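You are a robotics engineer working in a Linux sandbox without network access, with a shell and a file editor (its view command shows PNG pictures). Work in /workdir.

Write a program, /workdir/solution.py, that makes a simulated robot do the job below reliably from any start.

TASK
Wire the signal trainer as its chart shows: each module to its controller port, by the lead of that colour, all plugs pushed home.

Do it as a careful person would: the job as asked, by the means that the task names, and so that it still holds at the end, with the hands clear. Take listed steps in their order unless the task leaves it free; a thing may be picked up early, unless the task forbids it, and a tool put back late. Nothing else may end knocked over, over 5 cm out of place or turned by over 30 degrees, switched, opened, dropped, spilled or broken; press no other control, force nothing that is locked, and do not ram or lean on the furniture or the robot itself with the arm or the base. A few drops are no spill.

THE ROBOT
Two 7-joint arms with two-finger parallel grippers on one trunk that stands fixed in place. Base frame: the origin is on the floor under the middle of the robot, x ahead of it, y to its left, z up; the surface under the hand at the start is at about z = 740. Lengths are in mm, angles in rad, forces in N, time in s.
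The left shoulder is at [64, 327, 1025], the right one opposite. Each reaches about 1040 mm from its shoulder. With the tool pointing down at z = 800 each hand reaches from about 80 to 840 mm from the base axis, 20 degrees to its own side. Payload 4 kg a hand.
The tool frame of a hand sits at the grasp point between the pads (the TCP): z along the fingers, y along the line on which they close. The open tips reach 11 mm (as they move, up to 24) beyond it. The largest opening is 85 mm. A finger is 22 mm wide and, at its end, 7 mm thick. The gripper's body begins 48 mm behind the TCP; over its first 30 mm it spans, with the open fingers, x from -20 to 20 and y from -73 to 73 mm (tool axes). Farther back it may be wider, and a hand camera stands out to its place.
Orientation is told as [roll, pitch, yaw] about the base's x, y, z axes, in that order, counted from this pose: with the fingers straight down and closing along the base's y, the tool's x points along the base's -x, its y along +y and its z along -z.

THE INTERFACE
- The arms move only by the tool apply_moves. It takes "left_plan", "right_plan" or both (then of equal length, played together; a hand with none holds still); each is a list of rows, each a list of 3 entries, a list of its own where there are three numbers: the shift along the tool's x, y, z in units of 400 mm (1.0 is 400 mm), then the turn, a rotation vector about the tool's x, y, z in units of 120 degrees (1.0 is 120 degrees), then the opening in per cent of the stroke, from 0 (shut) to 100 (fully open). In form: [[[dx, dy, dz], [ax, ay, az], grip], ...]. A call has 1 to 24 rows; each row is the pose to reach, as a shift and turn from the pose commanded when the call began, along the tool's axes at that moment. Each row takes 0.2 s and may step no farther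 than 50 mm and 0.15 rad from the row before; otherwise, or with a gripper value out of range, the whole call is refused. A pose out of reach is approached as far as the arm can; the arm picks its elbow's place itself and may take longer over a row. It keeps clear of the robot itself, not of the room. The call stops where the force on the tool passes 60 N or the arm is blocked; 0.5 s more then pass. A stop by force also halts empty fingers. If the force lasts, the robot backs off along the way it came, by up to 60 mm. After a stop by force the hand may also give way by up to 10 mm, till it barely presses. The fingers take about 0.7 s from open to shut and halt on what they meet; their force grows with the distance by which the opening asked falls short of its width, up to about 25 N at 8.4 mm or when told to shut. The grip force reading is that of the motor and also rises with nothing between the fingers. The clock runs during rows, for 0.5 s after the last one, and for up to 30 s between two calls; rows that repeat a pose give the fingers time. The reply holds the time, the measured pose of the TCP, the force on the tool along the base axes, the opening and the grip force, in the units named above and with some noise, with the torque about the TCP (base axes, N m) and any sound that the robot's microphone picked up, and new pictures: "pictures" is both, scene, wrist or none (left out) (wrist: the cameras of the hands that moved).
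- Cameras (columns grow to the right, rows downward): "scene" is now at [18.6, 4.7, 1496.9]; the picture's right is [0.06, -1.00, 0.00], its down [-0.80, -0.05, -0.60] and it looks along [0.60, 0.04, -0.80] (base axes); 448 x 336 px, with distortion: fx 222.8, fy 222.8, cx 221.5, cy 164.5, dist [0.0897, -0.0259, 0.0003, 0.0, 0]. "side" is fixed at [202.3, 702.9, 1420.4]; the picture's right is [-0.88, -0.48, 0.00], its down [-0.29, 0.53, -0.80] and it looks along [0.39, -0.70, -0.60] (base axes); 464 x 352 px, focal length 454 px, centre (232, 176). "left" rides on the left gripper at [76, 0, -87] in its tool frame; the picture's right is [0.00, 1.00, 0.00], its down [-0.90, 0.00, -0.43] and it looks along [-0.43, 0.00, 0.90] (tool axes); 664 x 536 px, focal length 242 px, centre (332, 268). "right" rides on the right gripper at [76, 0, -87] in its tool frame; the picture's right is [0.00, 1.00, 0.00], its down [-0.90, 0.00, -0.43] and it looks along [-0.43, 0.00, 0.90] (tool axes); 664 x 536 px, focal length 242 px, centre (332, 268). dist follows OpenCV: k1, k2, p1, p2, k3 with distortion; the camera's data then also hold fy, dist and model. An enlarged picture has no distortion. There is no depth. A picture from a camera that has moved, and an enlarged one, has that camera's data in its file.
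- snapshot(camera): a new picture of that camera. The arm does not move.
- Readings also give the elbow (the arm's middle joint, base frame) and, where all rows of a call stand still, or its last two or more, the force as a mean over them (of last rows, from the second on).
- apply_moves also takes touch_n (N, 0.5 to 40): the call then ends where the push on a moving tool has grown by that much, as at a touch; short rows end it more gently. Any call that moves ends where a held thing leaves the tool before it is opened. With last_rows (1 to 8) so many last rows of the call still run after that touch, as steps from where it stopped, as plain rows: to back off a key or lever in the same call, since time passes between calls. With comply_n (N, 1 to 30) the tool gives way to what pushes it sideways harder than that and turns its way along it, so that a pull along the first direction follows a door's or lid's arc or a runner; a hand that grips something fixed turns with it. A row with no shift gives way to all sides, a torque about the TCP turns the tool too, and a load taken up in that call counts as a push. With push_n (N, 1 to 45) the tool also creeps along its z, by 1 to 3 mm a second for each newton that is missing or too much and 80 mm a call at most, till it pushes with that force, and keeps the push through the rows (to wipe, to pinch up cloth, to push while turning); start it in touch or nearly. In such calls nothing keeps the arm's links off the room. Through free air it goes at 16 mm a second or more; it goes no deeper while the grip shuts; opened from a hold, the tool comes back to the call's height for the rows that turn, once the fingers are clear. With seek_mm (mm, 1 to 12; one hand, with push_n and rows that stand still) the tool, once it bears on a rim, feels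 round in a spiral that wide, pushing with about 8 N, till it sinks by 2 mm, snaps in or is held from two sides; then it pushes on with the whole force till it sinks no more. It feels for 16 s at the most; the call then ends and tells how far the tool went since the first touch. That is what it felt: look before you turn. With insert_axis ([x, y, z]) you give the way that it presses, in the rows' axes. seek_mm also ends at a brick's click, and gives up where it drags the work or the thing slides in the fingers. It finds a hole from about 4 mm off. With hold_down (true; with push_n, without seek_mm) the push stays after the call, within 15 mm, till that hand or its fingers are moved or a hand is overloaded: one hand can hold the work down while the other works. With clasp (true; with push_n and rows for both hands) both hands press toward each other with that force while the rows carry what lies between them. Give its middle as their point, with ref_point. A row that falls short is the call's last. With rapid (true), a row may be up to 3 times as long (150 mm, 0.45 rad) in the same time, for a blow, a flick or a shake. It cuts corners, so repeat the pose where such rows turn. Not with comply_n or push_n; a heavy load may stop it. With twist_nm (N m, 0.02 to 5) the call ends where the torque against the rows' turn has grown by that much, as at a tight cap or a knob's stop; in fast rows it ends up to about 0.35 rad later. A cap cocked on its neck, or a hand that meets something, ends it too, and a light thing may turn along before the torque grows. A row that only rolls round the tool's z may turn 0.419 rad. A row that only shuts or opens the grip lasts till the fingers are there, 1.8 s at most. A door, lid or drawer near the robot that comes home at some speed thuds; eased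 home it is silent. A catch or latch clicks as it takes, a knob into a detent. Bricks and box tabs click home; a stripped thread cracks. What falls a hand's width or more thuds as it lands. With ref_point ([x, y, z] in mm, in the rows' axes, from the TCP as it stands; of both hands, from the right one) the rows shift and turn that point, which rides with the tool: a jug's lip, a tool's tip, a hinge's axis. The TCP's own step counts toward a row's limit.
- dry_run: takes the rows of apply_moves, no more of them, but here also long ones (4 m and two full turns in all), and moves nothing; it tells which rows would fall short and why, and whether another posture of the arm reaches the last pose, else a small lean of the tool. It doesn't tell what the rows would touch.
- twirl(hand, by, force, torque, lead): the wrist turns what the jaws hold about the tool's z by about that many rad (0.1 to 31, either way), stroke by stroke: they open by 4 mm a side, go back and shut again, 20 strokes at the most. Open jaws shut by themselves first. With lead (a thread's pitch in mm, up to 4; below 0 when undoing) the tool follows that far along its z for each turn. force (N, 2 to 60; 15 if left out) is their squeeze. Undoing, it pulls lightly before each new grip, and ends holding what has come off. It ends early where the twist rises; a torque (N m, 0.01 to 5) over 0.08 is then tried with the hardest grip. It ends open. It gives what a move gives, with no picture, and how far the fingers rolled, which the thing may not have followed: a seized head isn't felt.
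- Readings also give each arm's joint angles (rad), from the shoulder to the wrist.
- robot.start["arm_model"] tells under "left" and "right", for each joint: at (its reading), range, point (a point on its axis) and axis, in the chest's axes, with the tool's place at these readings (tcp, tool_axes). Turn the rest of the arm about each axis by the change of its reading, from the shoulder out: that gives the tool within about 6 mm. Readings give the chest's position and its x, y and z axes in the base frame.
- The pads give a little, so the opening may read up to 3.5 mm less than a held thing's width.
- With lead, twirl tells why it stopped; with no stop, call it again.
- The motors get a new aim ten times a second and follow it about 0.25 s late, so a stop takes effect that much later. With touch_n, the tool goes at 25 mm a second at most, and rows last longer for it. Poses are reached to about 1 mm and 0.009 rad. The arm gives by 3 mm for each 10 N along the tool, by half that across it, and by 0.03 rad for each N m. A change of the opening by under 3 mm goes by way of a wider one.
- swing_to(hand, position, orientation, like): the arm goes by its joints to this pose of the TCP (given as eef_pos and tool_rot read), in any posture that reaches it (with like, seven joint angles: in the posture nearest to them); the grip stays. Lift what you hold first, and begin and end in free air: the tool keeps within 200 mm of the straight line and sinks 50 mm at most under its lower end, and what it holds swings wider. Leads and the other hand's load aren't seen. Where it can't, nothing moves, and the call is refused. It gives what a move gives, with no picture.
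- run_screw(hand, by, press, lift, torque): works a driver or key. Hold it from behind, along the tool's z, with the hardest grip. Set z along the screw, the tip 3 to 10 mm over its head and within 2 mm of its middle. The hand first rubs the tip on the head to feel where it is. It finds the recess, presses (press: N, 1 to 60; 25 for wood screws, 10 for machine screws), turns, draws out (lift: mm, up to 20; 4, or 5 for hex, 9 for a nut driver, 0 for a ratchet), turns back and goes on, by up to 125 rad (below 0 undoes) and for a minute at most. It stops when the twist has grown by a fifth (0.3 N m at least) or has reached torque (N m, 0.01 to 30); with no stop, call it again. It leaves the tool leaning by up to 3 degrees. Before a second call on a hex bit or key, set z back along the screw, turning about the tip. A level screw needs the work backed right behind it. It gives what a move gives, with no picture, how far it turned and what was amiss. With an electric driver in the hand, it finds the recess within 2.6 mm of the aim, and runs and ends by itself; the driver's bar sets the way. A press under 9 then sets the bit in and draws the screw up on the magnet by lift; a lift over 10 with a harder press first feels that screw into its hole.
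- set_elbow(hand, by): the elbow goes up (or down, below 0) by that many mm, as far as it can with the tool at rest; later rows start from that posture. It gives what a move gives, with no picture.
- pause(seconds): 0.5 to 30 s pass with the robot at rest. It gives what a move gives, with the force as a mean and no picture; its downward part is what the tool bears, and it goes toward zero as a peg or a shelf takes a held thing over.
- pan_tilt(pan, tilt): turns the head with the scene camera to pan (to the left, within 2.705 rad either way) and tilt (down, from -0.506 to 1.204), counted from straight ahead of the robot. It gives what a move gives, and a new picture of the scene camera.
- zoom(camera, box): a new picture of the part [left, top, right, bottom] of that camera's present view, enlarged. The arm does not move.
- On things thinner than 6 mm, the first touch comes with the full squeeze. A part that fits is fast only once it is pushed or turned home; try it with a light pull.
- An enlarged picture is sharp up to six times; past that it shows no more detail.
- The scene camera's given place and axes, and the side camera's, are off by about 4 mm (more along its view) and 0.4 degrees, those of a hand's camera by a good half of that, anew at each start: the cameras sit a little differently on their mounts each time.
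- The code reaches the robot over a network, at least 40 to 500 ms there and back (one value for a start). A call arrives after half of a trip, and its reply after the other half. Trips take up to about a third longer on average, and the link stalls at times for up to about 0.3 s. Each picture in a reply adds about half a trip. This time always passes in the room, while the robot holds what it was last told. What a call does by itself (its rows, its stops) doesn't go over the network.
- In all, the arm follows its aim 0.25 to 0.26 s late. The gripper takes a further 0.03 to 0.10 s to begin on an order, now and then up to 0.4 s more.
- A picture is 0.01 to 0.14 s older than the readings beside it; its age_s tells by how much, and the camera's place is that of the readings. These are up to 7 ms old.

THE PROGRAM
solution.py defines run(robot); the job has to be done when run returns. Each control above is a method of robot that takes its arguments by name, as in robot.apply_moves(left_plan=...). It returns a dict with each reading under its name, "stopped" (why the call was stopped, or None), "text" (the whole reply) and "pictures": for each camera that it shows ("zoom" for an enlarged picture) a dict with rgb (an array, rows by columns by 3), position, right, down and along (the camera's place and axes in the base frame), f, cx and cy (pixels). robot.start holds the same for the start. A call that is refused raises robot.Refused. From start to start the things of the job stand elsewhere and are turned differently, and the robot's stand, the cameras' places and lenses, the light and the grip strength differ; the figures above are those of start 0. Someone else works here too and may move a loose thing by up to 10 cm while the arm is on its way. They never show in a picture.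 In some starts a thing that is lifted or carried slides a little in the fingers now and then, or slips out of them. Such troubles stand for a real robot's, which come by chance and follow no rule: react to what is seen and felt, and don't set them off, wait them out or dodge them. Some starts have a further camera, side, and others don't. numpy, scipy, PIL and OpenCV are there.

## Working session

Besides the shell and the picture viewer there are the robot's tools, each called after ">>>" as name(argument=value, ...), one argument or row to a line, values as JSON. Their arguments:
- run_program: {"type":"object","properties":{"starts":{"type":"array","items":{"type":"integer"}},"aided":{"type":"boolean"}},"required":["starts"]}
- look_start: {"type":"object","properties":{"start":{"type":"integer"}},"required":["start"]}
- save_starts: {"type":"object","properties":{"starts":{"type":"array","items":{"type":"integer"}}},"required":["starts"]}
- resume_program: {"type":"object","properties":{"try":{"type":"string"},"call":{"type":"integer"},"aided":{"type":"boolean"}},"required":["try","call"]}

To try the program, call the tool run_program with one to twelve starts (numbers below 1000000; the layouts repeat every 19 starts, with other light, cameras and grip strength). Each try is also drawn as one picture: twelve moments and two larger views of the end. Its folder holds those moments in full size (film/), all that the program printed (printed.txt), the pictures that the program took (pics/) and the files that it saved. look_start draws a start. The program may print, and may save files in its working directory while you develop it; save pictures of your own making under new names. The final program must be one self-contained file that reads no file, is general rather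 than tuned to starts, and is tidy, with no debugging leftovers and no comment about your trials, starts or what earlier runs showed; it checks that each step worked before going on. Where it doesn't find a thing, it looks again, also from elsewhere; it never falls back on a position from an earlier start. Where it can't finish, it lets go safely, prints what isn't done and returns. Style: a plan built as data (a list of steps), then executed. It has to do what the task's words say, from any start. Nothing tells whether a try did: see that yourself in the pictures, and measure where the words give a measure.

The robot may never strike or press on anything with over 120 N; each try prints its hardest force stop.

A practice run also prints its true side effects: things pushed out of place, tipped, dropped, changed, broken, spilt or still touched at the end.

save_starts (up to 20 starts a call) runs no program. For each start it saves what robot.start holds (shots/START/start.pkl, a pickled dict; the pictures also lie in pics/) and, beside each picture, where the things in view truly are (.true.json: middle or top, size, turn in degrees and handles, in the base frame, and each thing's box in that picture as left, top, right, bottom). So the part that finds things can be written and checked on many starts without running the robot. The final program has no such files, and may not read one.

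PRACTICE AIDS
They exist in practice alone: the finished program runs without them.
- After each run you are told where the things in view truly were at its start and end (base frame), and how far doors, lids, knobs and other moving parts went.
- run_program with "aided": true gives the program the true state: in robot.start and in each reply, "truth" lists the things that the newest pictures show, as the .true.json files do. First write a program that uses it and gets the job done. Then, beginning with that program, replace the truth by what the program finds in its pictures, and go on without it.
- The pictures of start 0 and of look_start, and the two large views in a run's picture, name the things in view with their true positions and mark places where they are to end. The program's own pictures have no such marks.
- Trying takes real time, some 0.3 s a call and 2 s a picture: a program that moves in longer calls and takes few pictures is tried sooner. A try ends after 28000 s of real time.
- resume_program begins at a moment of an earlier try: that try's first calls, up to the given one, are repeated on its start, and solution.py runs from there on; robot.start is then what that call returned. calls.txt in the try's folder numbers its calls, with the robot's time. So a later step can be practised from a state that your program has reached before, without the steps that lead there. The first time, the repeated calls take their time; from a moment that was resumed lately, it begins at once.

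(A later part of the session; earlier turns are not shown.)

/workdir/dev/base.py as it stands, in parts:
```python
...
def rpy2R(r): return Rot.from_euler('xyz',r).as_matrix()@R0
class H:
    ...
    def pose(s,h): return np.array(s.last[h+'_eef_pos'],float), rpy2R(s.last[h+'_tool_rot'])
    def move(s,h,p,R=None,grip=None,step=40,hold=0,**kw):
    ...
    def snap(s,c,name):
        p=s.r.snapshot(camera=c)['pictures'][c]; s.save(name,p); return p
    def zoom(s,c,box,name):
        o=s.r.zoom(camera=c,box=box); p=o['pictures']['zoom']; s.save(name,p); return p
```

View /workdir/v/m.png

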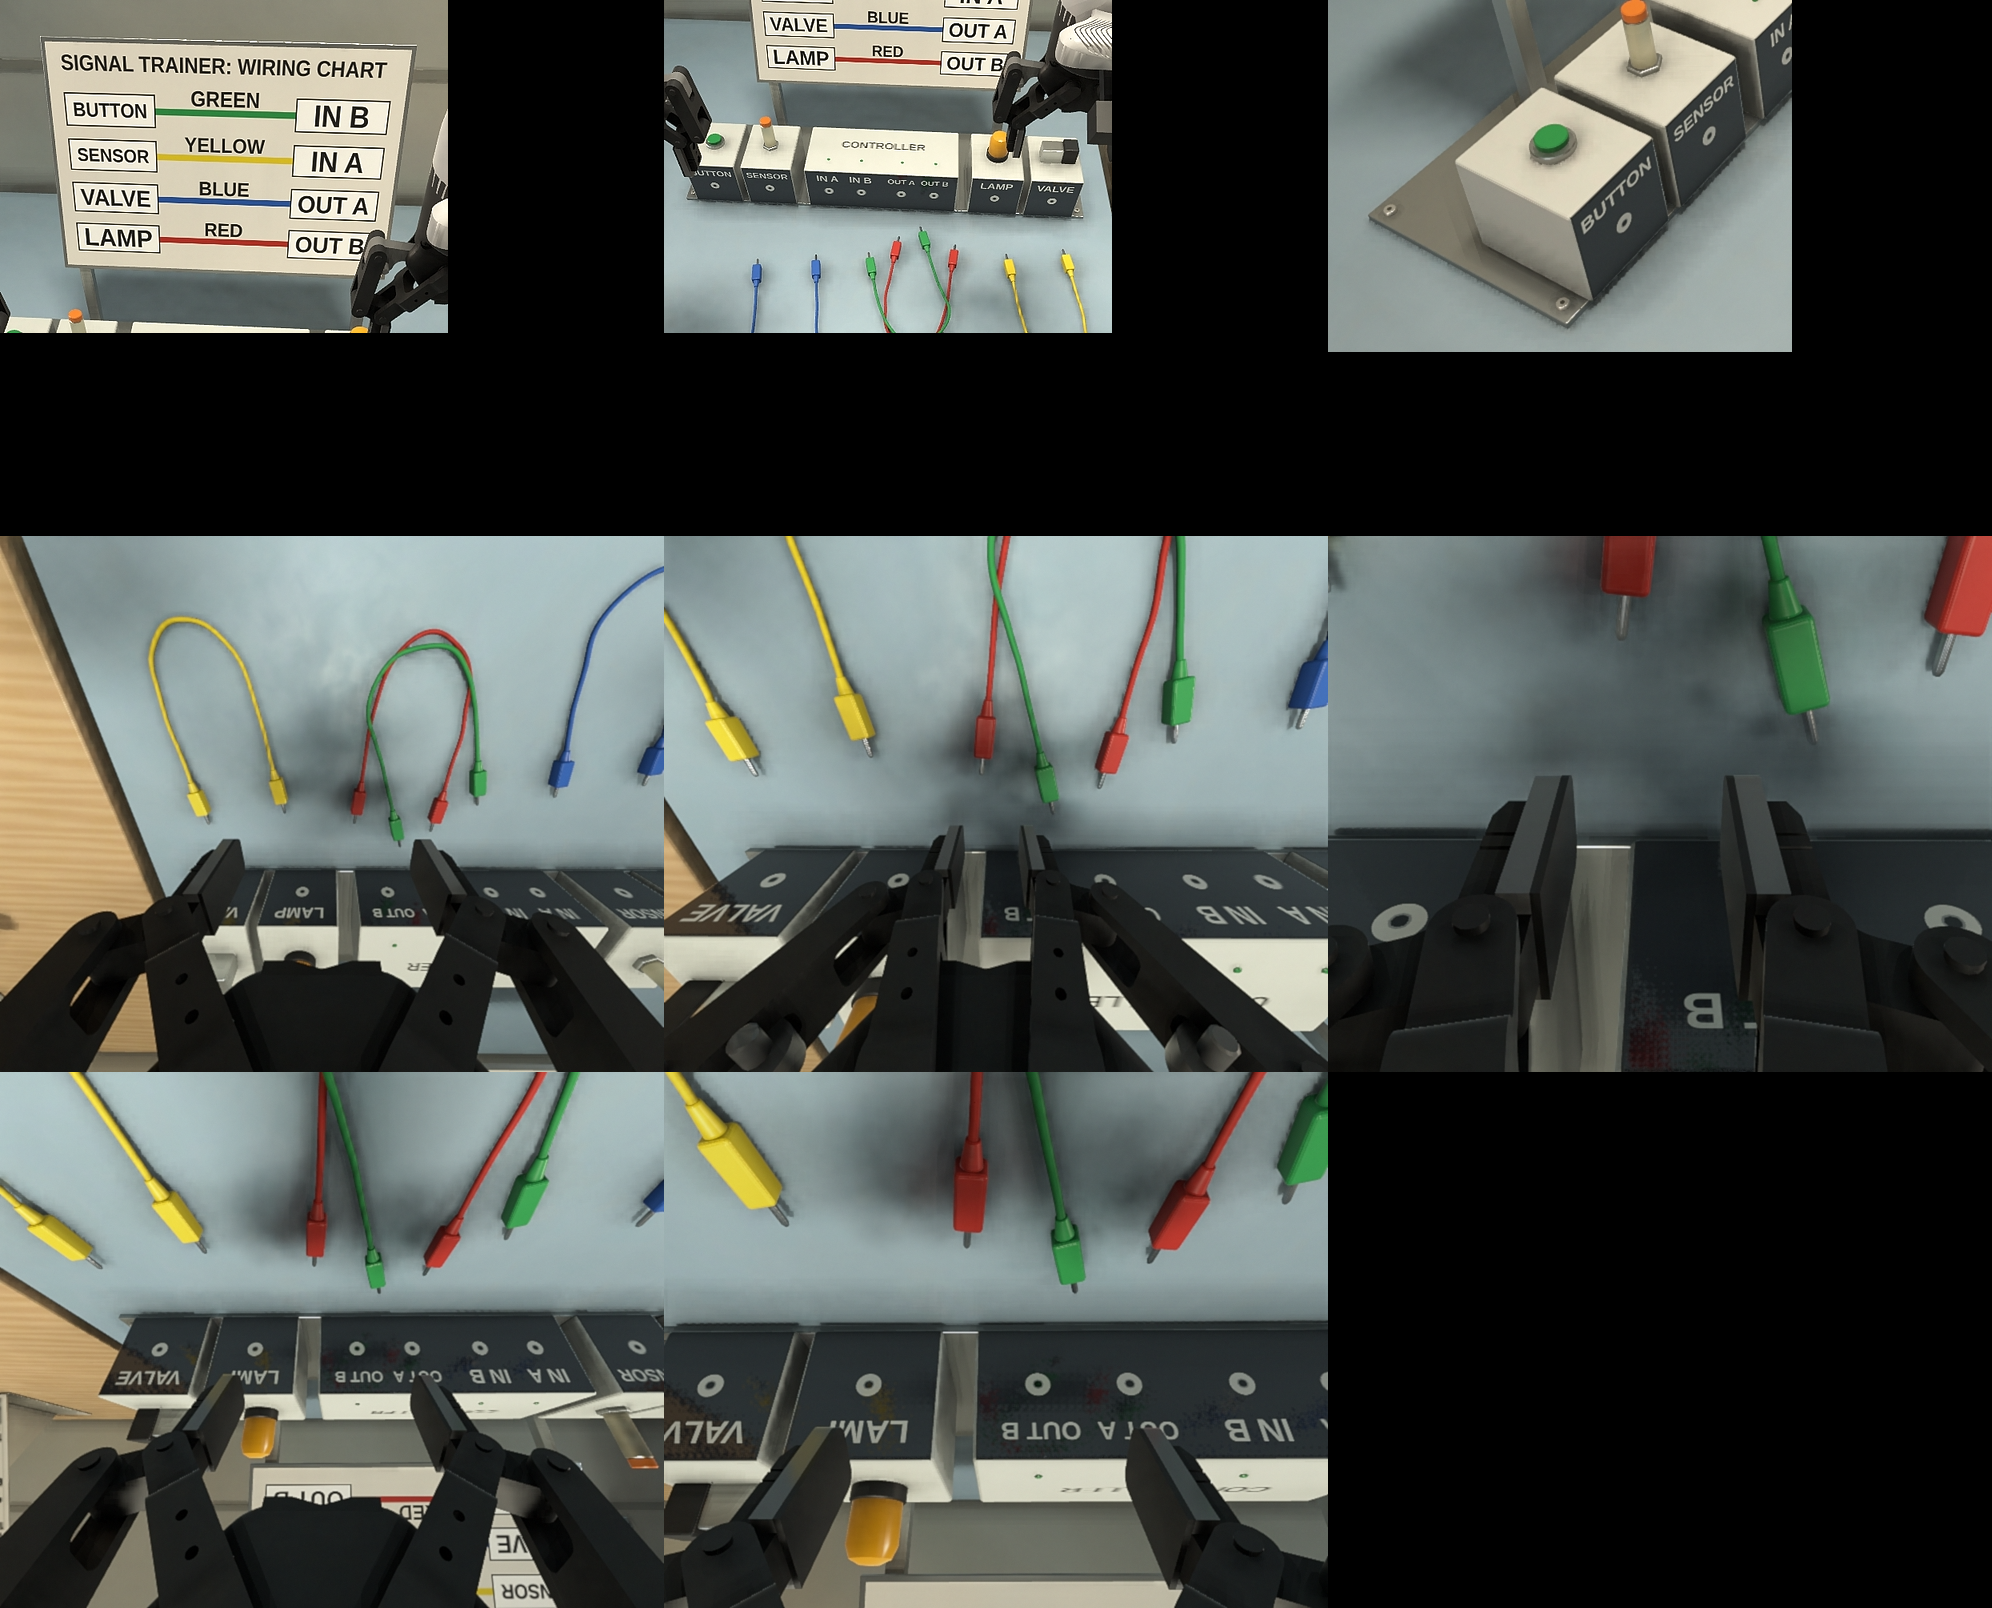

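```bash
cd /workdir; cat > dev/u.py <<'EOF'
import pickle,cv2,numpy as np,json,glob,os
def L(n): return pickle.load(open(n+'.pkl','rb'))[0]
def LP(n):
    p=json.load(open(n+'.json'))
    for k in ('position','right','down','along'): p[k]=np.array(p[k])
    p['rgb']=cv2.imread(n+'.png')[:,:,::-1].copy(); return p
def ray(p,u,v):
    d=p['along']+p['right']*(u-p['cx'])/p['f']+p['down']*(v-p['cy'])/p['f']; return d/np.linalg.norm(d)
def proj(p,X):
    d=np.asarray(X,float)-p['position']; z=d@p['along']
    return np.stack([p['cx']+p['f']*(d@p['right'])/z,p['cy']+p['f']*(d@p['down'])/z],-1)
def tri(obs):
    A=np.zeros((3,3));b=np.zeros(3)
    for p,u,v in obs:
        d=ray(p,u,v);M=np.eye(3)-np.outer(d,d);A+=M;b+=M@p['position']
    X=np.linalg.solve(A,b); return X,[np.round(proj(p,X)-[u,v],1) for p,u,v in obs]
def onz(p,u,v,z):
    d=ray(p,u,v); return p['position']+d*(z-p['position'][2])/d[2]
def ortho(p,o,a,b,na,nb,res):
    g=np.asarray(o,float)+np.arange(na)[None,:,None]*res*np.asarray(a,float)+np.arange(nb)[:,None,None]*res*np.asarray(b,float)
    uv=proj(p,g).astype(np.float32); return cv2.remap(p['rgb'],uv[...,0],uv[...,1],cv2.INTER_CUBIC)
def mont(ims,c,name='/workdir/v/m.png',s=1,rgb=True):
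    h=max(i.shape[0] for i in ims);w=max(i.shape[1] for i in ims);o=[]
    for i in ims:
        z=np.zeros((h,w,3),np.uint8); z[:i.shape[0],:i.shape[1]]=i if i.ndim==3 else i[...,None]; o.append(z)
    while len(o)%c:o.append(o[0]*0)
    m=np.vstack([np.hstack(o[j:j+c]) for j in range(0,len(o),c)])
    if s!=1: m=cv2.resize(m,None,fx=s,fy=s,interpolation=cv2.INTER_AREA if s<1 else cv2.INTER_CUBIC)
    cv2.imwrite(name,m[:,:,::-1] if rgb else m)
EOF
cd runs/002_start0; PYTHONPATH=/workdir/dev python3 -c "
from u import *
b1,b2,b3,b3z,at=[L(n) for n in ['b1','b2','b3','b3z','a_trainer']]
def c(p,u,v,r=9):
    g=p['rgb'].mean(2); w=g[v-r:v+r+1,u-r-3:u+r+4]; m=(w>(w.max()+w.min())/2).astype(np.uint8)
    n,l,st,ce=cv2.connectedComponentsWithStats(m); k=1+st[1:,4].argmax()
    cs,_=cv2.findContours((l==k).astype(np.uint8),cv2.RETR_EXTERNAL,cv2.CHAIN_APPROX_NONE); M=cv2.moments(cs[0])
    return p,u-r-3+M['m10']/M['m00'],v-r+M['m01']/M['m00']
print('valve',tri([c(b2,108,344),c(b3,159,277),c(at,388,201,5)]))
print('lamp',tri([c(b1,302,355,7),c(b3,256,277),c(at,331,198,5)]))
print('outb',tri([c(b1,388,355,7),c(b3,357,276),c(at,270,196,5)]))
print('outa',tri([c(b2,441,344),c(b3,412,276),c(at,237,194,5)]))
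print('inb',tri([c(b1,491,355,7),c(b2,530,345),c(b3,479,275),c(at,197,192,5)]))
print('ina',tri([c(b1,536,355,7),c(b2,603,345),c(b3,535,275),c(at,165,190,5)]))
print('sensor',tri([c(b1,623,355,7),c(b3,636,275),c(at,106,188,5)]))
print('button',tri([c(L('c1'),295,222,14),c(at,51,185,5)]))
a=ortho(b2,[620,10,746.5],[0,-1,0],[-1,0,0],900,900,0.1)
b=ortho(b3,[660,150,830],[0,-1,0],[0,0,-1],900,250,0.4)
mont([a,b],2)
"
```

```text
Traceback (most recent call last):
  File "<string>", line 2, in <module>
    from u import *
  File "/workdir/dev/u.py", line 1, in <module>
    import pickle,cv2,numpy as np,json,glob,os
ModuleNotFoundError: No module named 'cv2'
```

View /workdir/v/m.png

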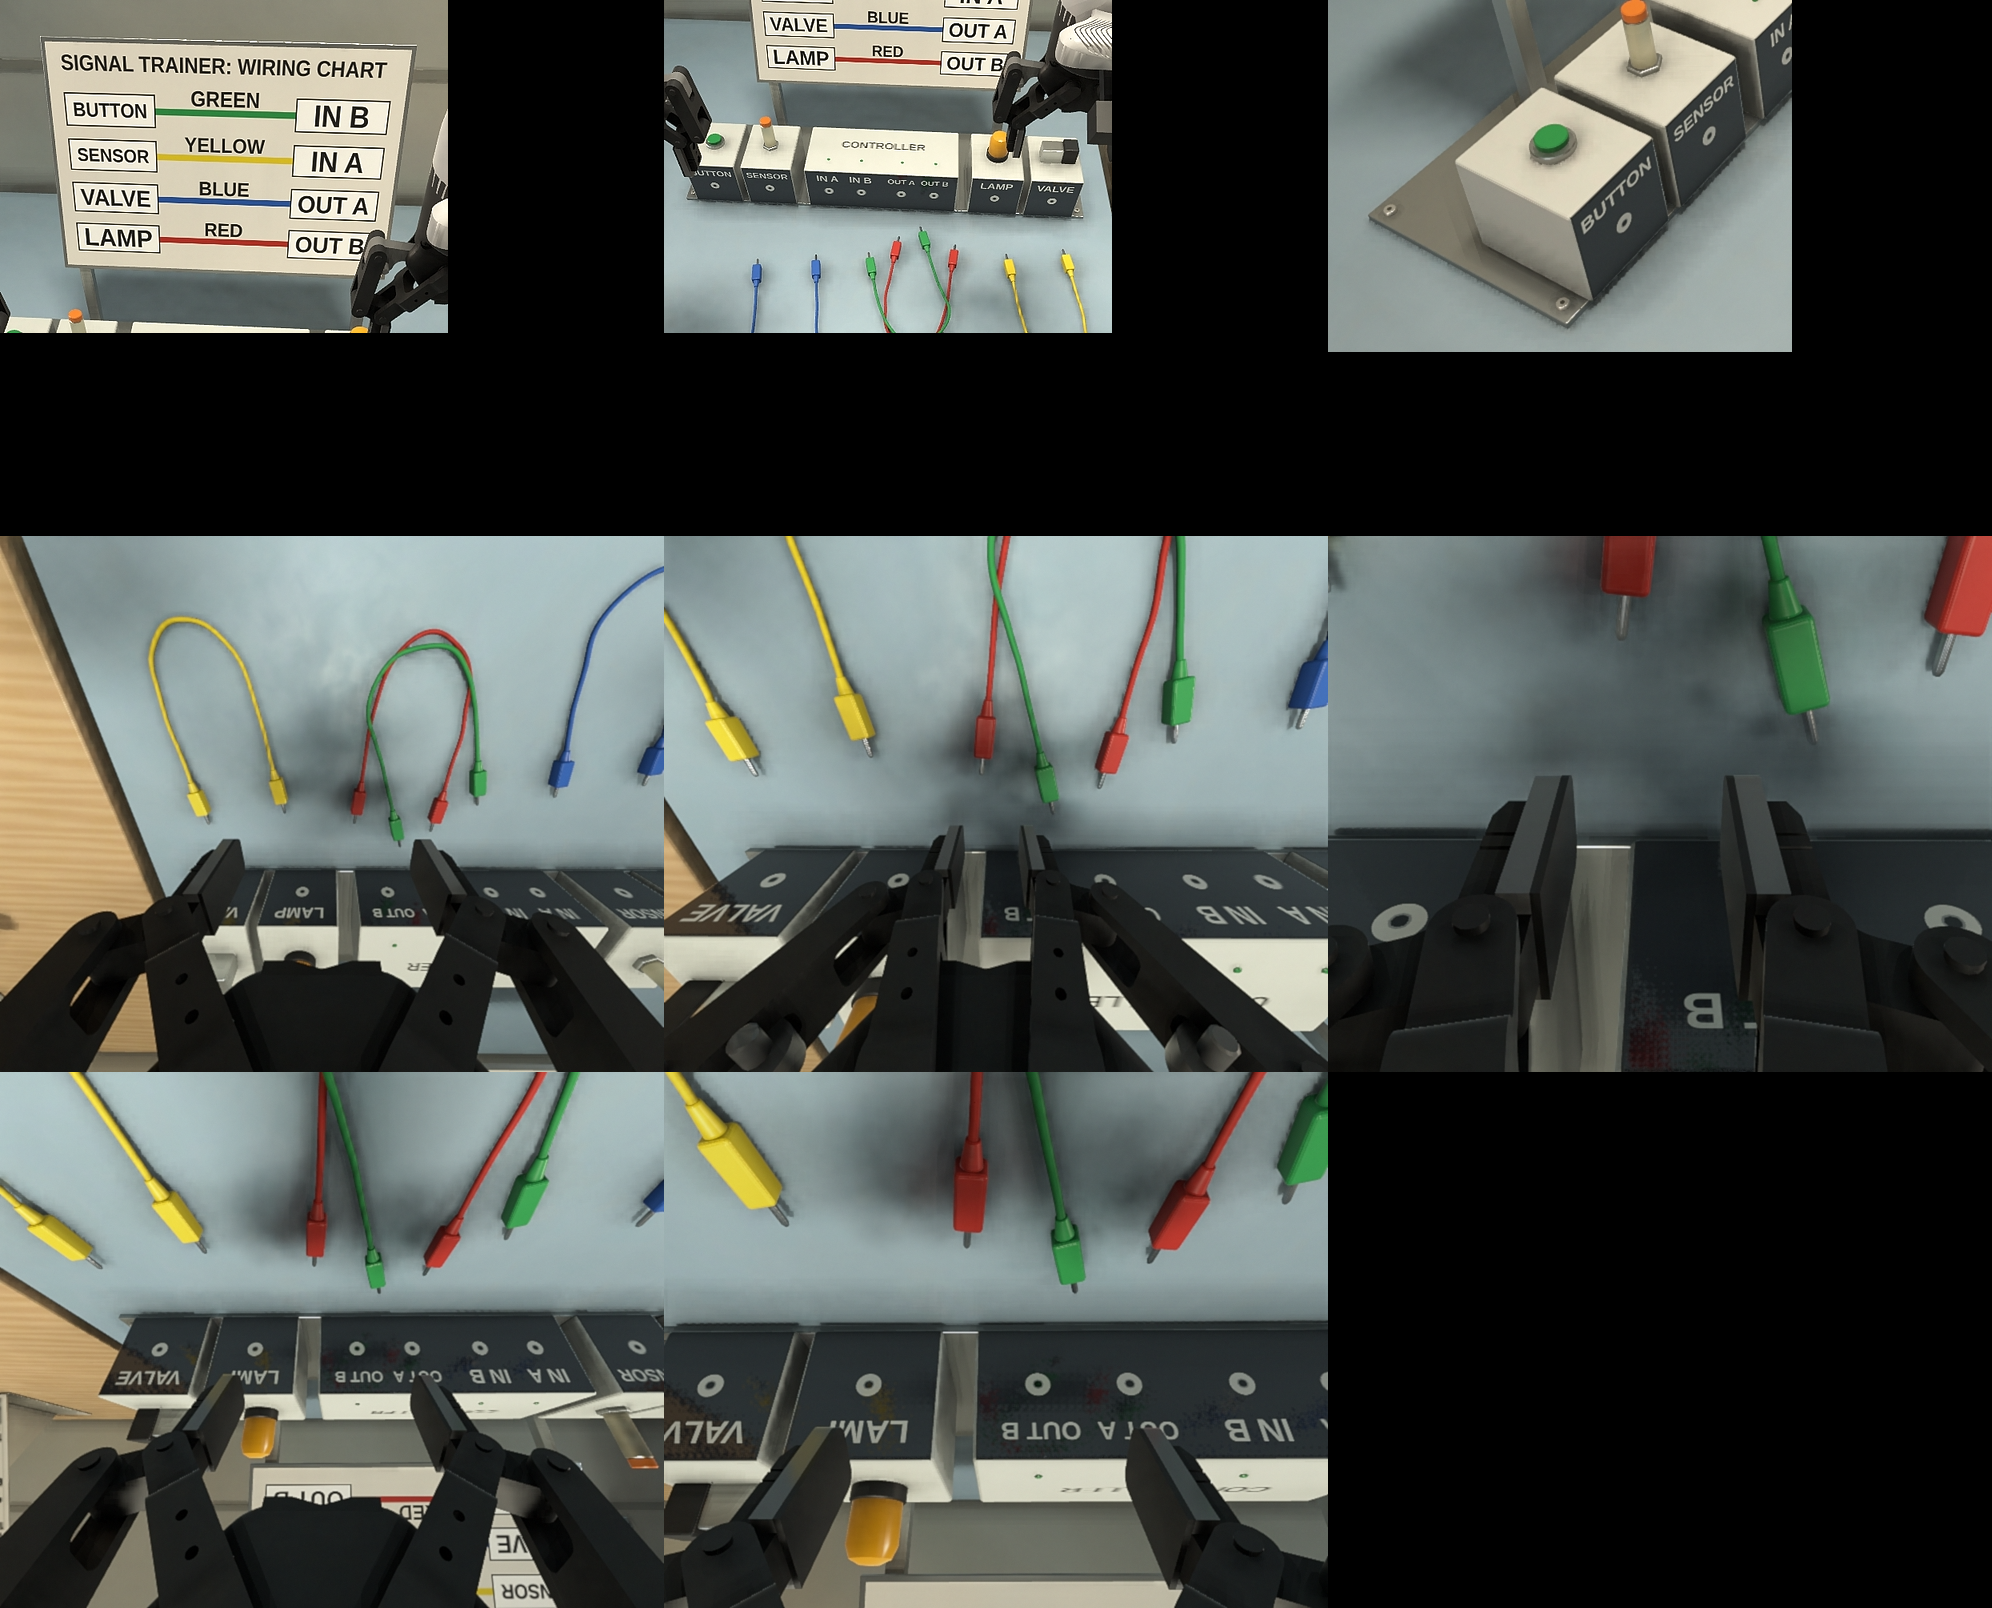

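```bash
cd /workdir; cat > py <<'EOF'
#!/bin/bash
PYTHONPATH=$PYTHONPATH:/workdir/dev:/workdir exec python3 "$@"
EOF
chmod +x py; cd runs/002_start0; /workdir/py -c "
from u import *
b1,b2,b3,b3z,at=[L(n) for n in ['b1','b2','b3','b3z','a_trainer']]
def c(p,u,v,r=9):
    g=p['rgb'].mean(2); w=g[v-r:v+r+1,u-r-3:u+r+4]; m=(w>(w.max()+w.min())/2).astype(np.uint8)
    n,l,st,ce=cv2.connectedComponentsWithStats(m); k=1+st[1:,4].argmax()
    cs,_=cv2.findContours((l==k).astype(np.uint8),cv2.RETR_EXTERNAL,cv2.CHAIN_APPROX_NONE); M=cv2.moments(cs[0])
    return p,u-r-3+M['m10']/M['m00'],v-r+M['m01']/M['m00']
print('valve',tri([c(b2,108,344),c(b3,159,277),c(at,388,201,5)]))
print('lamp',tri([c(b1,302,355,7),c(b3,256,277),c(at,331,198,5)]))
print('outb',tri([c(b1,388,355,7),c(b3,357,276),c(at,270,196,5)]))
print('outa',tri([c(b2,441,344),c(b3,412,276),c(at,237,194,5)]))
print('inb',tri([c(b1,491,355,7),c(b2,530,345),c(b3,479,275)]))
print('ina',tri([c(b1,536,355,7),c(b2,603,345),c(b3,535,275)]))
print('sensor',tri([c(b1,623,355,7),c(b3,636,275),c(at,106,188,5)]))
print('button',tri([c(L('c1'),295,222,14),c(at,51,185,5)]))
a=ortho(b2,[620,10,746.5],[0,-1,0],[-1,0,0],900,900,0.1)
b=ortho(b3,[660,150,830],[0,-1,0],[0,0,-1],900,250,0.4)
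mont([np.vstack([a,b])],1)
"
```

```text
valve (array([ 658.50311006, -209.49627607,  777.6513313 ]), [array([0.2, 4.5]), array([-2.2, -0.8]), array([-0.6,  1.3])])
lamp (array([ 659.00220287, -114.81250366,  777.52440693]), [array([-2.8,  2.5]), array([-1.2, -0.9]), array([-2.7,  1. ])])
outb (array([648.18944907, -16.86386491, 786.6043362 ]), [array([-1.9,  1.5]), array([-2.5,  2.2]), array([-2.9,  2.1])])
outa (array([644.18389864,  33.14828479, 789.45848721]), [array([-1.3,  3.4]), array([-2.3,  2.9]), array([-2. ,  3.1])])
inb (array([648.77807203, 101.87916913, 784.20949579]), [array([-0.4, -0.1]), array([-0.2,  0.1]), array([0.7, 0.1])])
ina (array([648.79323035, 153.83373744, 784.19526695]), [array([-0.5, -0.1]), array([-0. ,  0.2]), array([0.7, 0. ])])
sensor (array([645.38648077, 241.85730381, 789.35418748]), [array([-1.7,  0.9]), array([-0.4,  3.1]), array([-0.8,  2.3])])
button (array([658.85825748, 336.05707597, 777.00145318]), [array([-1.7, -2.3]), array([-0.2,  1.2])])
```

View /workdir/v/m.png

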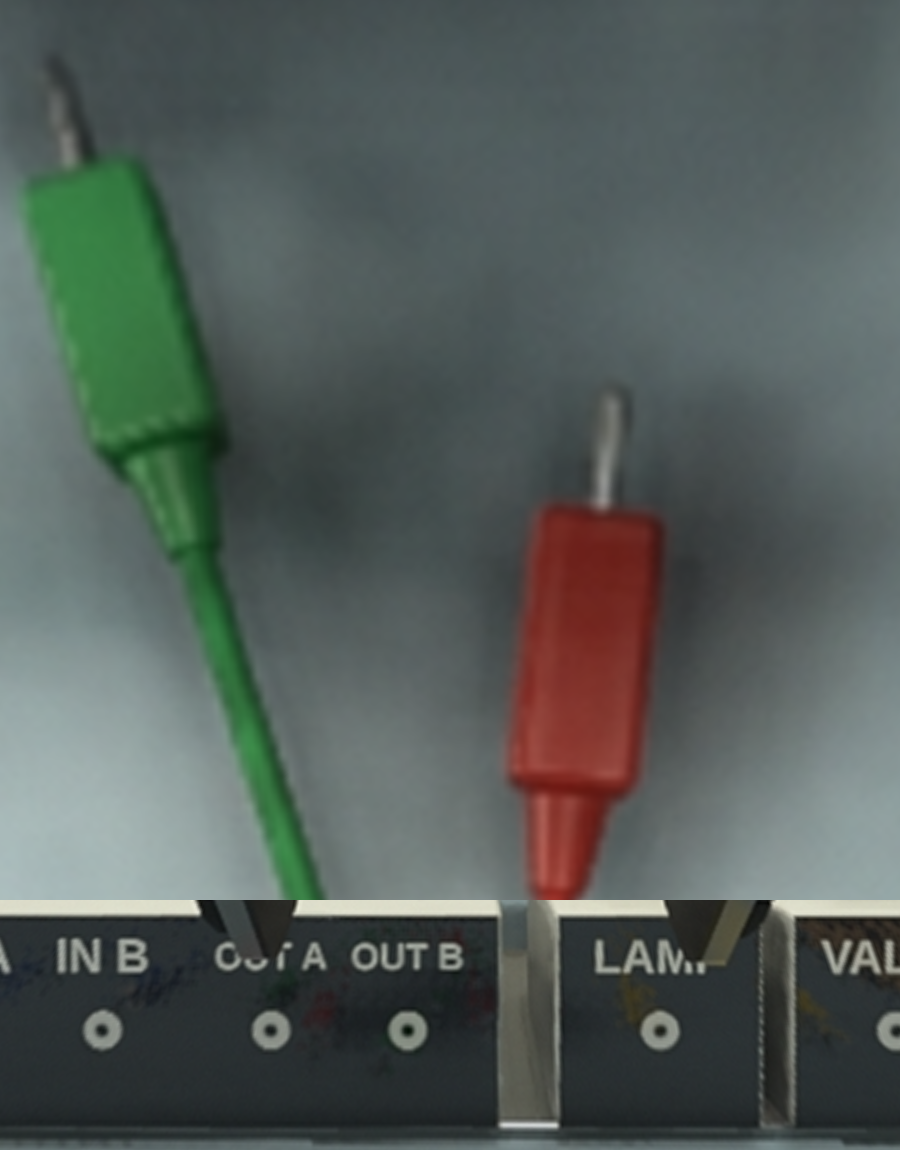

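```bash
cd /workdir; cat dev/base.py > solution.py; cat >> solution.py <<'EOF'
def tr(o,name):
    for t in o.get('truth',{}).get('things',[]) if isinstance(o.get('truth'),dict) else o.get('truth',[]):
        if name in t['name']: print('   ',{k:v for k,v in t.items() if k not in('box','size')})
def st(o,h,tag):
    print(tag,o['time_s'],o[h+'_eef_pos'],o[h+'_tool_rot'],'F',o[h+'_ft_force'],'w',o[h+'_width'],o[h+'_finger_force'],o['stopped'],[l for l in o['text'].split('\n') if not l.startswith(('left_','right_','chest','head','time','right j','left j'))])
def run(robot):
    h=H(robot); a='right'
    yaw=np.radians(-6); R=rpy2R([0,-0.3,yaw]); u=np.array([np.cos(yaw),np.sin(yaw),0])
    c=np.array([558,-48,746.3])-u*5
    tcp=c-R[:,2]*17
    o=h.move(a,tcp+[0,0,60],R,grip=38); st(o,a,'above')
    o=h.move(a,tcp+[0,0,15],R); st(o,a,'above')
    h.snap(a,'d0')
    o=h.move(a,tcp+[0,0,-10],R,step=3,touch_n=3); st(o,a,'touch')
    p,_=h.pose(a)
    o=h.move(a,p+[0,0,2],R); st(o,a,'up')
    p,_=h.pose(a)
    o=h.move(a,p,R,grip=0,hold=3); st(o,a,'grip')
    o=h.move(a,p+[0,0,40],R,step=15); st(o,a,'lift')
    h.zoom(a,[272,250,392,370],'d1'); h.zoom('side',[180,120,380,280],'d1s'); tr(robot.snapshot(camera='scene'),'red')
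    o=h.move(a,[605,-111,798],rpy2R([0,-0.3,0]),step=15); st(o,a,'pre')
    o=h.move(a,[605,-111,798],rpy2R([0,-0.3,0]),step=15); st(o,a,'pre')
    h.snap(a,'d2f');h.zoom(a,[272,250,392,370],'d2'); h.zoom('side',[180,120,380,280],'d2s'); tr(robot.snapshot(camera='scene'),'red')
EOF
```

```text
(no output)
```

>>> run_program(
  starts=[0],
  aided=true,
)

```text
start 0: the program ran to its end; ended at 15 s after 16 calls; force stops 0; side effects: red lead b is still touched; picture: runs/003_start0/film.png
truly, at the start (base frame, mm): blue lead middle [419.0, 191.0, 743.0]; blue plug middle [511.0, 250.0, 746.0], turned -81.0 degrees; blue plug middle [525.0, 161.0, 746.0], turned -81.0 degrees; green lead middle [470.0, 5.0, 746.0]; green plug middle [535.0, 78.0, 747.0], turned -76.0 degrees; green plug middle [592.0, -2.0, 746.0], turned -74.0 degrees; red lead middle [464.0, 7.0, 743.0]; red plug middle [569.0, 41.0, 746.0], turned -97.0 degrees; red plug middle [558.0, -48.0, 746.0], turned -96.0 degrees; yellow lead middle [454.0, -194.0, 743.0]; yellow plug middle [545.0, -134.0, 746.0], turned -81.0 degrees; yellow plug middle [560.0, -223.0, 746.0], turned -81.0 degrees
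truly, at the end (base frame, mm): blue lead middle [419.0, 191.0, 743.0]; blue plug middle [511.0, 250.0, 746.0], turned -81.0 degrees; blue plug middle [525.0, 161.0, 746.0], turned -81.0 degrees; green lead middle [490.0, -27.0, 744.0]; green plug middle [536.0, 78.0, 748.0], turned -47.0 degrees; green plug middle [594.0, 1.0, 748.0], turned -49.0 degrees; red lead middle [501.0, -57.0, 752.0]; red plug middle [572.0, 43.0, 748.0], turned -66.0 degrees; red plug middle [615.0, -112.0, 776.0], turned -90.0 degrees; yellow lead middle [454.0, -194.0, 743.0]; yellow plug middle [545.0, -134.0, 746.0], turned -81.0 degrees; yellow plug middle [560.0, -223.0, 746.0], turned -81.0 degrees
above 2.4 [547.7, -45.4, 822.1] [0.0, -0.297, -0.105] F [0.0, -0.1, -1.5] w 32.4 0.1 None []
above 3.5 [548.2, -48.0, 777.6] [0.0, -0.3, -0.105] F [-0.3, 0.3, -0.5] w 32.4 0.0 None []
touch 5.8 [548.4, -48.4, 765.6] [0.0, -0.3, -0.105] F [-0.3, -0.7, 0.3] w 32.4 0.0 stopped in row 6 (right hand): the force on the tool changed by as much as was asked; the commanded pose now lies on the row's line, as far along as the tool got ["stopped in row 6 (right hand): the force on the tool changed by as much as was asked; the commanded pose now lies on the row's line, as far along as the tool got"]
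up 6.7 [548.7, -48.5, 767.5] [0.0, -0.3, -0.105] F [0.0, 0.1, -0.5] w 32.4 0.1 None []
grip 8.6 [548.7, -48.4, 767.7] [0.0, -0.3, -0.105] F [-0.1, 0.4, 0.0] w 13.3 24.6 None []
lift 9.9 [548.9, -48.3, 807.1] [0.0, -0.3, -0.105] F [-0.2, -0.4, 0.2] w 13.3 25.4 None []
    {'name': 'red lead', 'centre': [465.0, 6.0, 753.0], 'corners': [[414.0, -15.0, 747.0], [534.0, -47.0, 786.0], [545.0, 45.0, 748.0], [424.0, 41.0, 742.0]], 'top_z': 786.0}
    {'name': 'red plug', 'centre': [569.0, 42.0, 748.0], 'yaw': -97.0, 'tilt': 90, 'foot_top_z': [741.0, 755.0]}
    {'name': 'red plug', 'centre': [558.0, -49.0, 786.0], 'yaw': -96.0, 'tilt': 89, 'foot_top_z': [779.0, 793.0]}
pre 12.7 [606.3, -110.6, 798.7] [0.002, -0.3, 0.005] F [-0.1, 0.7, 0.5] w 13.3 24.8 None []
pre 13.6 [605.3, -111.5, 797.6] [0.0, -0.3, -0.005] F [-0.5, 0.6, 0.4] w 13.3 24.5 None []
    {'name': 'red lead', 'centre': [501.0, -57.0, 752.0], 'corners': [[453.0, -33.0, 742.0], [468.0, -96.0, 748.0], [591.0, -112.0, 776.0], [550.0, 33.0, 748.0]], 'top_z': 776.0}
    {'name': 'red plug', 'centre': [572.0, 43.0, 748.0], 'yaw': -66.0, 'tilt': 90, 'foot_top_z': [741.0, 755.0]}
    {'name': 'red plug', 'centre': [615.0, -112.0, 776.0], 'yaw': -90.0, 'tilt': 89, 'foot_top_z': [769.0, 783.0]}
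```

```bash
cd /workdir/runs/003_start0; /workdir/py -c "
from u import *
mont([L(n)['rgb'] for n in ['d0','d1','d1s','d2f','d2','d2s']],3,s=0.8)"
```

```text
(no output)
```

View /workdir/v/m.png

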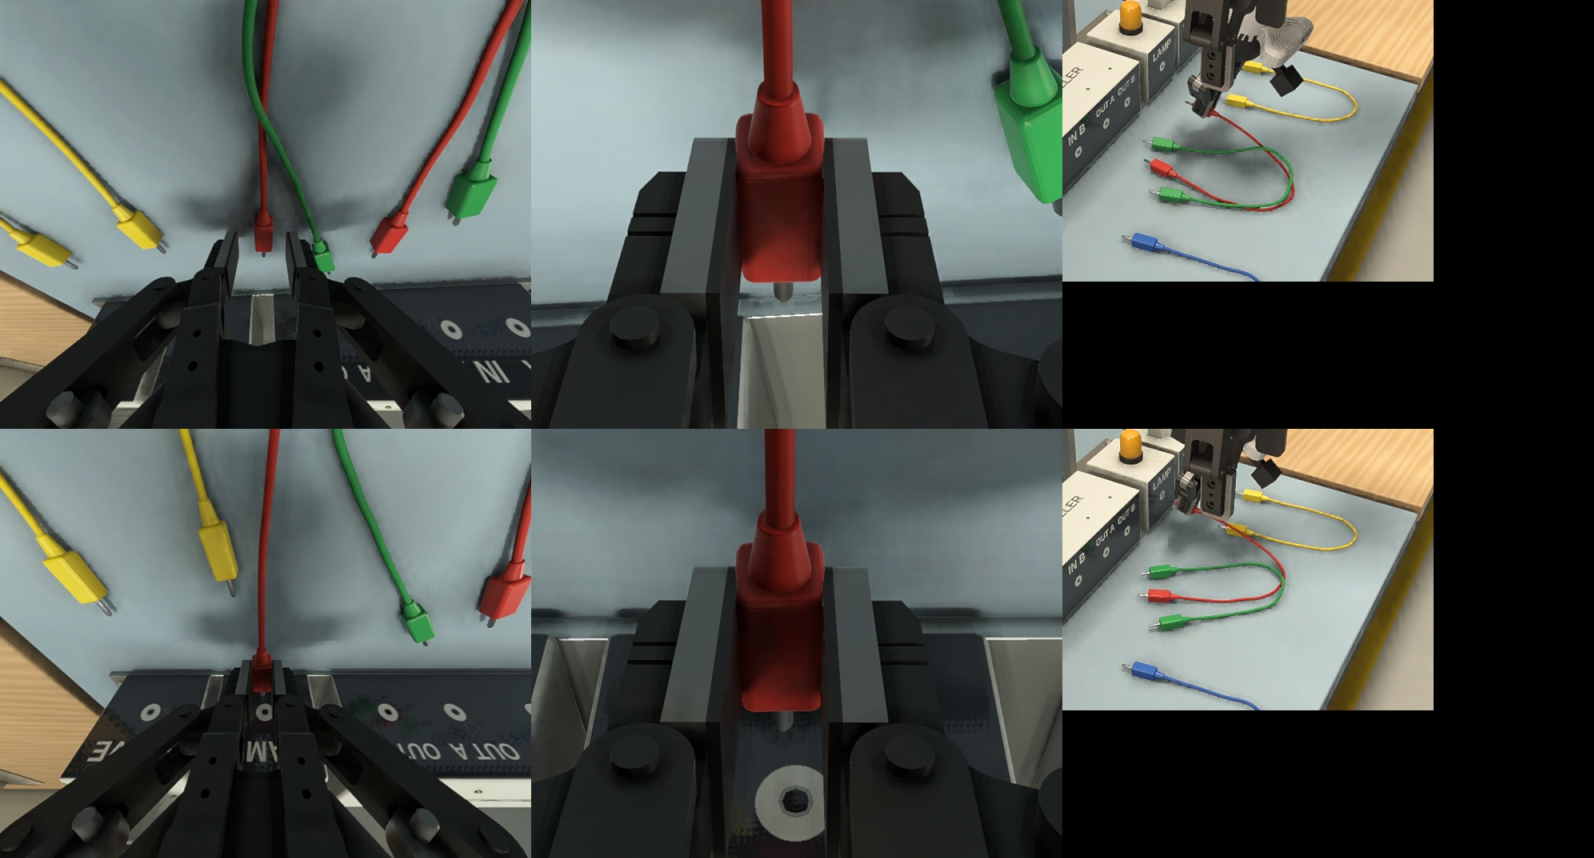

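```bash
cd /workdir/runs/003_start0; /workdir/py -c "
from u import *
d2=L('d2');b3z=L('../002_start0/b3z');b1=L('../002_start0/b1')
print(tri([(d2,331,466),(b3z,204.5,312.5),(b1,302.3,355.3)]))
"; cd /workdir; cat dev/base.py > solution.py; cat >> dev/base.py <<'EOF'
def tr(o,name):
    for t in o.get('truth',{}).get('things',[]) if isinstance(o.get('truth'),dict) else o.get('truth',[]):
        if name in t['name']: print('   ',{k:v for k,v in t.items() if k not in('box','size')})
def st(o,h,tag):
    print(tag,o['time_s'],o[h+'_eef_pos'],o[h+'_tool_rot'],'F',o[h+'_ft_force'],'w',o[h+'_width'],o[h+'_finger_force'],[l[:200] for l in o['text'].split('\n') if not l.startswith(('left_','right_','chest','head','time','right j','left j'))])
EOF
cat dev/base.py > solution.py; cat >> solution.py <<'EOF'
def run(robot):
    h=H(robot); a='right'; h.grip[a]=0
    R=rpy2R([0,-0.3,0])
    o=h.move(a,[608,-110.5,805.5],R,step=15); st(o,a,'pre')
    h.zoom(a,[272,250,392,370],'e0')
    for i in range(12):
        p,_=h.pose(a)
        o=h.move(a,p+[2.5,0,0],None,step=1,hold=2); st(o,a,'in')
        if i%3==2: h.zoom(a,[272,250,392,370],f'e{i//3+1}'); tr(robot.snapshot(camera='side'),'red plug')
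        if o['right_ft_force'][0]<-25: break
    h.zoom(a,[272,250,392,370],'e5'); tr(robot.snapshot(camera='side'),'red plug')
EOF
cat runs/003_start0/calls.txt | tail -2
```

```text
(array([ 648.44329784, -109.72062973,  784.19630394]), [array([ 1. , -0.9]), array([-0.4, -0.1]), array([0.1, 0.2])])
15 14.4 s zoom
16 14.7 s snapshot
```

>>> resume_program(
  try="003_start0",
  call=12,
  aided=true,
)

```text
start 0: the program ran to its end; ended at 38 s after 24 calls; force stops 0; side effects: red lead b is still touched; picture: runs/004_start0/film.png
truly, at the start (base frame, mm): blue lead middle [419.0, 191.0, 743.0]; blue plug middle [511.0, 250.0, 746.0], turned -81.0 degrees; blue plug middle [525.0, 161.0, 746.0], turned -81.0 degrees; green lead middle [470.0, 5.0, 746.0]; green plug middle [535.0, 78.0, 747.0], turned -76.0 degrees; green plug middle [592.0, -2.0, 746.0], turned -74.0 degrees; red lead middle [464.0, 7.0, 743.0]; red plug middle [569.0, 41.0, 746.0], turned -97.0 degrees; red plug middle [558.0, -48.0, 746.0], turned -96.0 degrees; yellow lead middle [454.0, -194.0, 743.0]; yellow plug middle [545.0, -134.0, 746.0], turned -81.0 degrees; yellow plug middle [560.0, -223.0, 746.0], turned -81.0 degrees
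truly, at the end (base frame, mm): blue lead middle [419.0, 191.0, 743.0]; blue plug middle [511.0, 250.0, 746.0], turned -81.0 degrees; blue plug middle [525.0, 161.0, 746.0], turned -81.0 degrees; green lead middle [487.0, -23.0, 745.0]; green plug middle [535.0, 80.0, 748.0], turned -50.0 degrees; green plug middle [593.0, 2.0, 748.0], turned -53.0 degrees; red lead middle [516.0, -64.0, 755.0]; red plug middle [572.0, 41.0, 748.0], turned -61.0 degrees; red plug middle [638.0, -110.0, 785.0], turned -90.0 degrees; yellow lead middle [454.0, -194.0, 743.0]; yellow plug middle [545.0, -134.0, 746.0], turned -81.0 degrees; yellow plug middle [560.0, -223.0, 746.0], turned -81.0 degrees
pre 14.4 [607.1, -109.0, 805.7] [-0.002, -0.302, -0.002] F [0.4, 1.1, 0.0] w 13.2 24.9 []
in 16.4 [609.1, -110.0, 805.2] [-0.004, -0.302, -0.002] F [0.0, -0.6, -0.4] w 13.2 24.8 []
in 18.1 [611.4, -109.6, 805.2] [-0.004, -0.302, -0.002] F [-0.8, 0.2, -0.3] w 13.2 24.6 []
in 19.8 [613.6, -109.5, 805.4] [-0.004, -0.302, -0.002] F [-0.1, -0.4, 0.2] w 13.2 24.8 []
    {'name': 'red plug', 'centre': [571.0, 41.0, 748.0], 'yaw': -65.0, 'tilt': 90, 'foot_top_z': [740.0, 755.0]}
    {'name': 'red plug', 'centre': [623.0, -109.0, 785.0], 'yaw': -90.0, 'tilt': 90, 'foot_top_z': [778.0, 791.0]}
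in 22.1 [616.7, -109.8, 805.8] [-0.002, -0.302, -0.002] F [0.1, 0.5, -0.6] w 13.2 24.8 []
in 23.8 [617.8, -110.0, 805.8] [-0.004, -0.3, -0.001] F [-1.5, 0.1, 0.5] w 13.2 24.5 []
in 25.5 [619.3, -109.8, 806.0] [-0.004, -0.298, -0.001] F [-3.9, -1.0, 0.3] w 13.2 24.7 []
    {'name': 'red plug', 'centre': [571.0, 41.0, 748.0], 'yaw': -63.0, 'tilt': 90, 'foot_top_z': [740.0, 756.0]}
    {'name': 'red plug', 'centre': [629.0, -110.0, 785.0], 'yaw': -90.0, 'tilt': 90, 'foot_top_z': [778.0, 792.0]}
in 27.8 [622.0, -109.8, 805.9] [-0.004, -0.298, -0.001] F [-2.8, -0.6, -0.1] w 13.2 24.8 []
in 29.5 [622.9, -109.7, 806.1] [-0.003, -0.296, -0.001] F [-6.9, -0.7, 1.5] w 13.2 25.1 []
in 31.1 [624.4, -109.7, 805.9] [-0.006, -0.295, -0.002] F [-9.2, -1.4, 3.2] w 13.2 24.8 []
    {'name': 'red plug', 'centre': [572.0, 41.0, 748.0], 'yaw': -62.0, 'tilt': 90, 'foot_top_z': [740.0, 756.0]}
    {'name': 'red plug', 'centre': [634.0, -110.0, 785.0], 'yaw': -90.0, 'tilt': 90, 'foot_top_z': [778.0, 792.0]}
in 33.5 [627.6, -109.7, 806.0] [-0.006, -0.295, -0.002] F [-9.0, -0.5, 2.4] w 13.2 25.4 ['heard: snap']
in 35.2 [628.8, -109.8, 806.2] [-0.006, -0.293, 0.0] F [-10.1, -1.1, 2.6] w 13.2 25.2 []
in 36.9 [628.9, -109.7, 806.3] [-0.005, -0.29, 0.0] F [-14.1, -1.1, 4.2] w 13.2 25.2 []
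    {'name': 'red plug', 'centre': [572.0, 41.0, 748.0], 'yaw': -61.0, 'tilt': 90, 'foot_top_z': [740.0, 756.0]}
    {'name': 'red plug', 'centre': [638.0, -110.0, 785.0], 'yaw': -90.0, 'tilt': 90, 'foot_top_z': [778.0, 792.0]}
    {'name': 'red plug', 'centre': [572.0, 41.0, 748.0], 'yaw': -61.0, 'tilt': 90, 'foot_top_z': [740.0, 756.0]}
    {'name': 'red plug', 'centre': [638.0, -110.0, 785.0], 'yaw': -90.0, 'tilt': 90, 'foot_top_z': [778.0, 792.0]}
```

```bash
cd /workdir; cat dev/base.py > solution.py; cat >> solution.py <<'EOF'
def run(robot):
    h=H(robot); a='right'; h.grip[a]=0
    R=rpy2R([0,-0.3,0])
    print([k for k in robot.snapshot(camera='right')])
    for dy,dz in [(1.5,0),(2.5,0),(3.5,0),(0,1.5),(0,2.5),(0,-1.5),(0,-2.5)]:
        o=h.move(a,[610,-109.8+dy,805.9+dz],R,step=5,hold=2)
        o=h.move(a,[610,-109.8+dy,805.9+dz],R,step=5,hold=2); st(o,a,f'pre {dy} {dz}')
        p,_=h.pose(a)
        o=h.move(a,p+[12,0,0],None,step=1,touch_n=5); print('  ->',o['right_eef_pos'],o['right_ft_force'],o['stopped'] is not None)
        o=h.zoom(a,[302,280,362,340],f'f{dy}_{dz}')
        p,_=h.pose(a)
        o=h.move(a,p-[10,0,0],None,step=3)
    tr(robot.snapshot(camera='side'),'red plug')
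    o=h.move(a,[611,-109.8+3,805.9-2],R,step=5,hold=2);st(o,a,'pre')
    p,Ra=h.pose(a)
    o=h.last=robot.apply_moves(right_plan=[[[0,0,0],[0,0,0],0]]*3,push_n=16,seek_mm=6,insert_axis=list(Ra.T@[1,0,0])); st(o,a,'seek'); print(o['text'][:600])
    tr(robot.snapshot(camera='side'),'red plug')
    h.zoom(a,[272,250,392,370],'g0')
    for i in range(10):
        p,_=h.pose(a)
        o=h.move(a,p+[-1.5,0,0],None,step=1,hold=2); st(o,a,'out')
    tr(robot.snapshot(camera='side'),'red plug')
EOF
```

```text
(no output)
```

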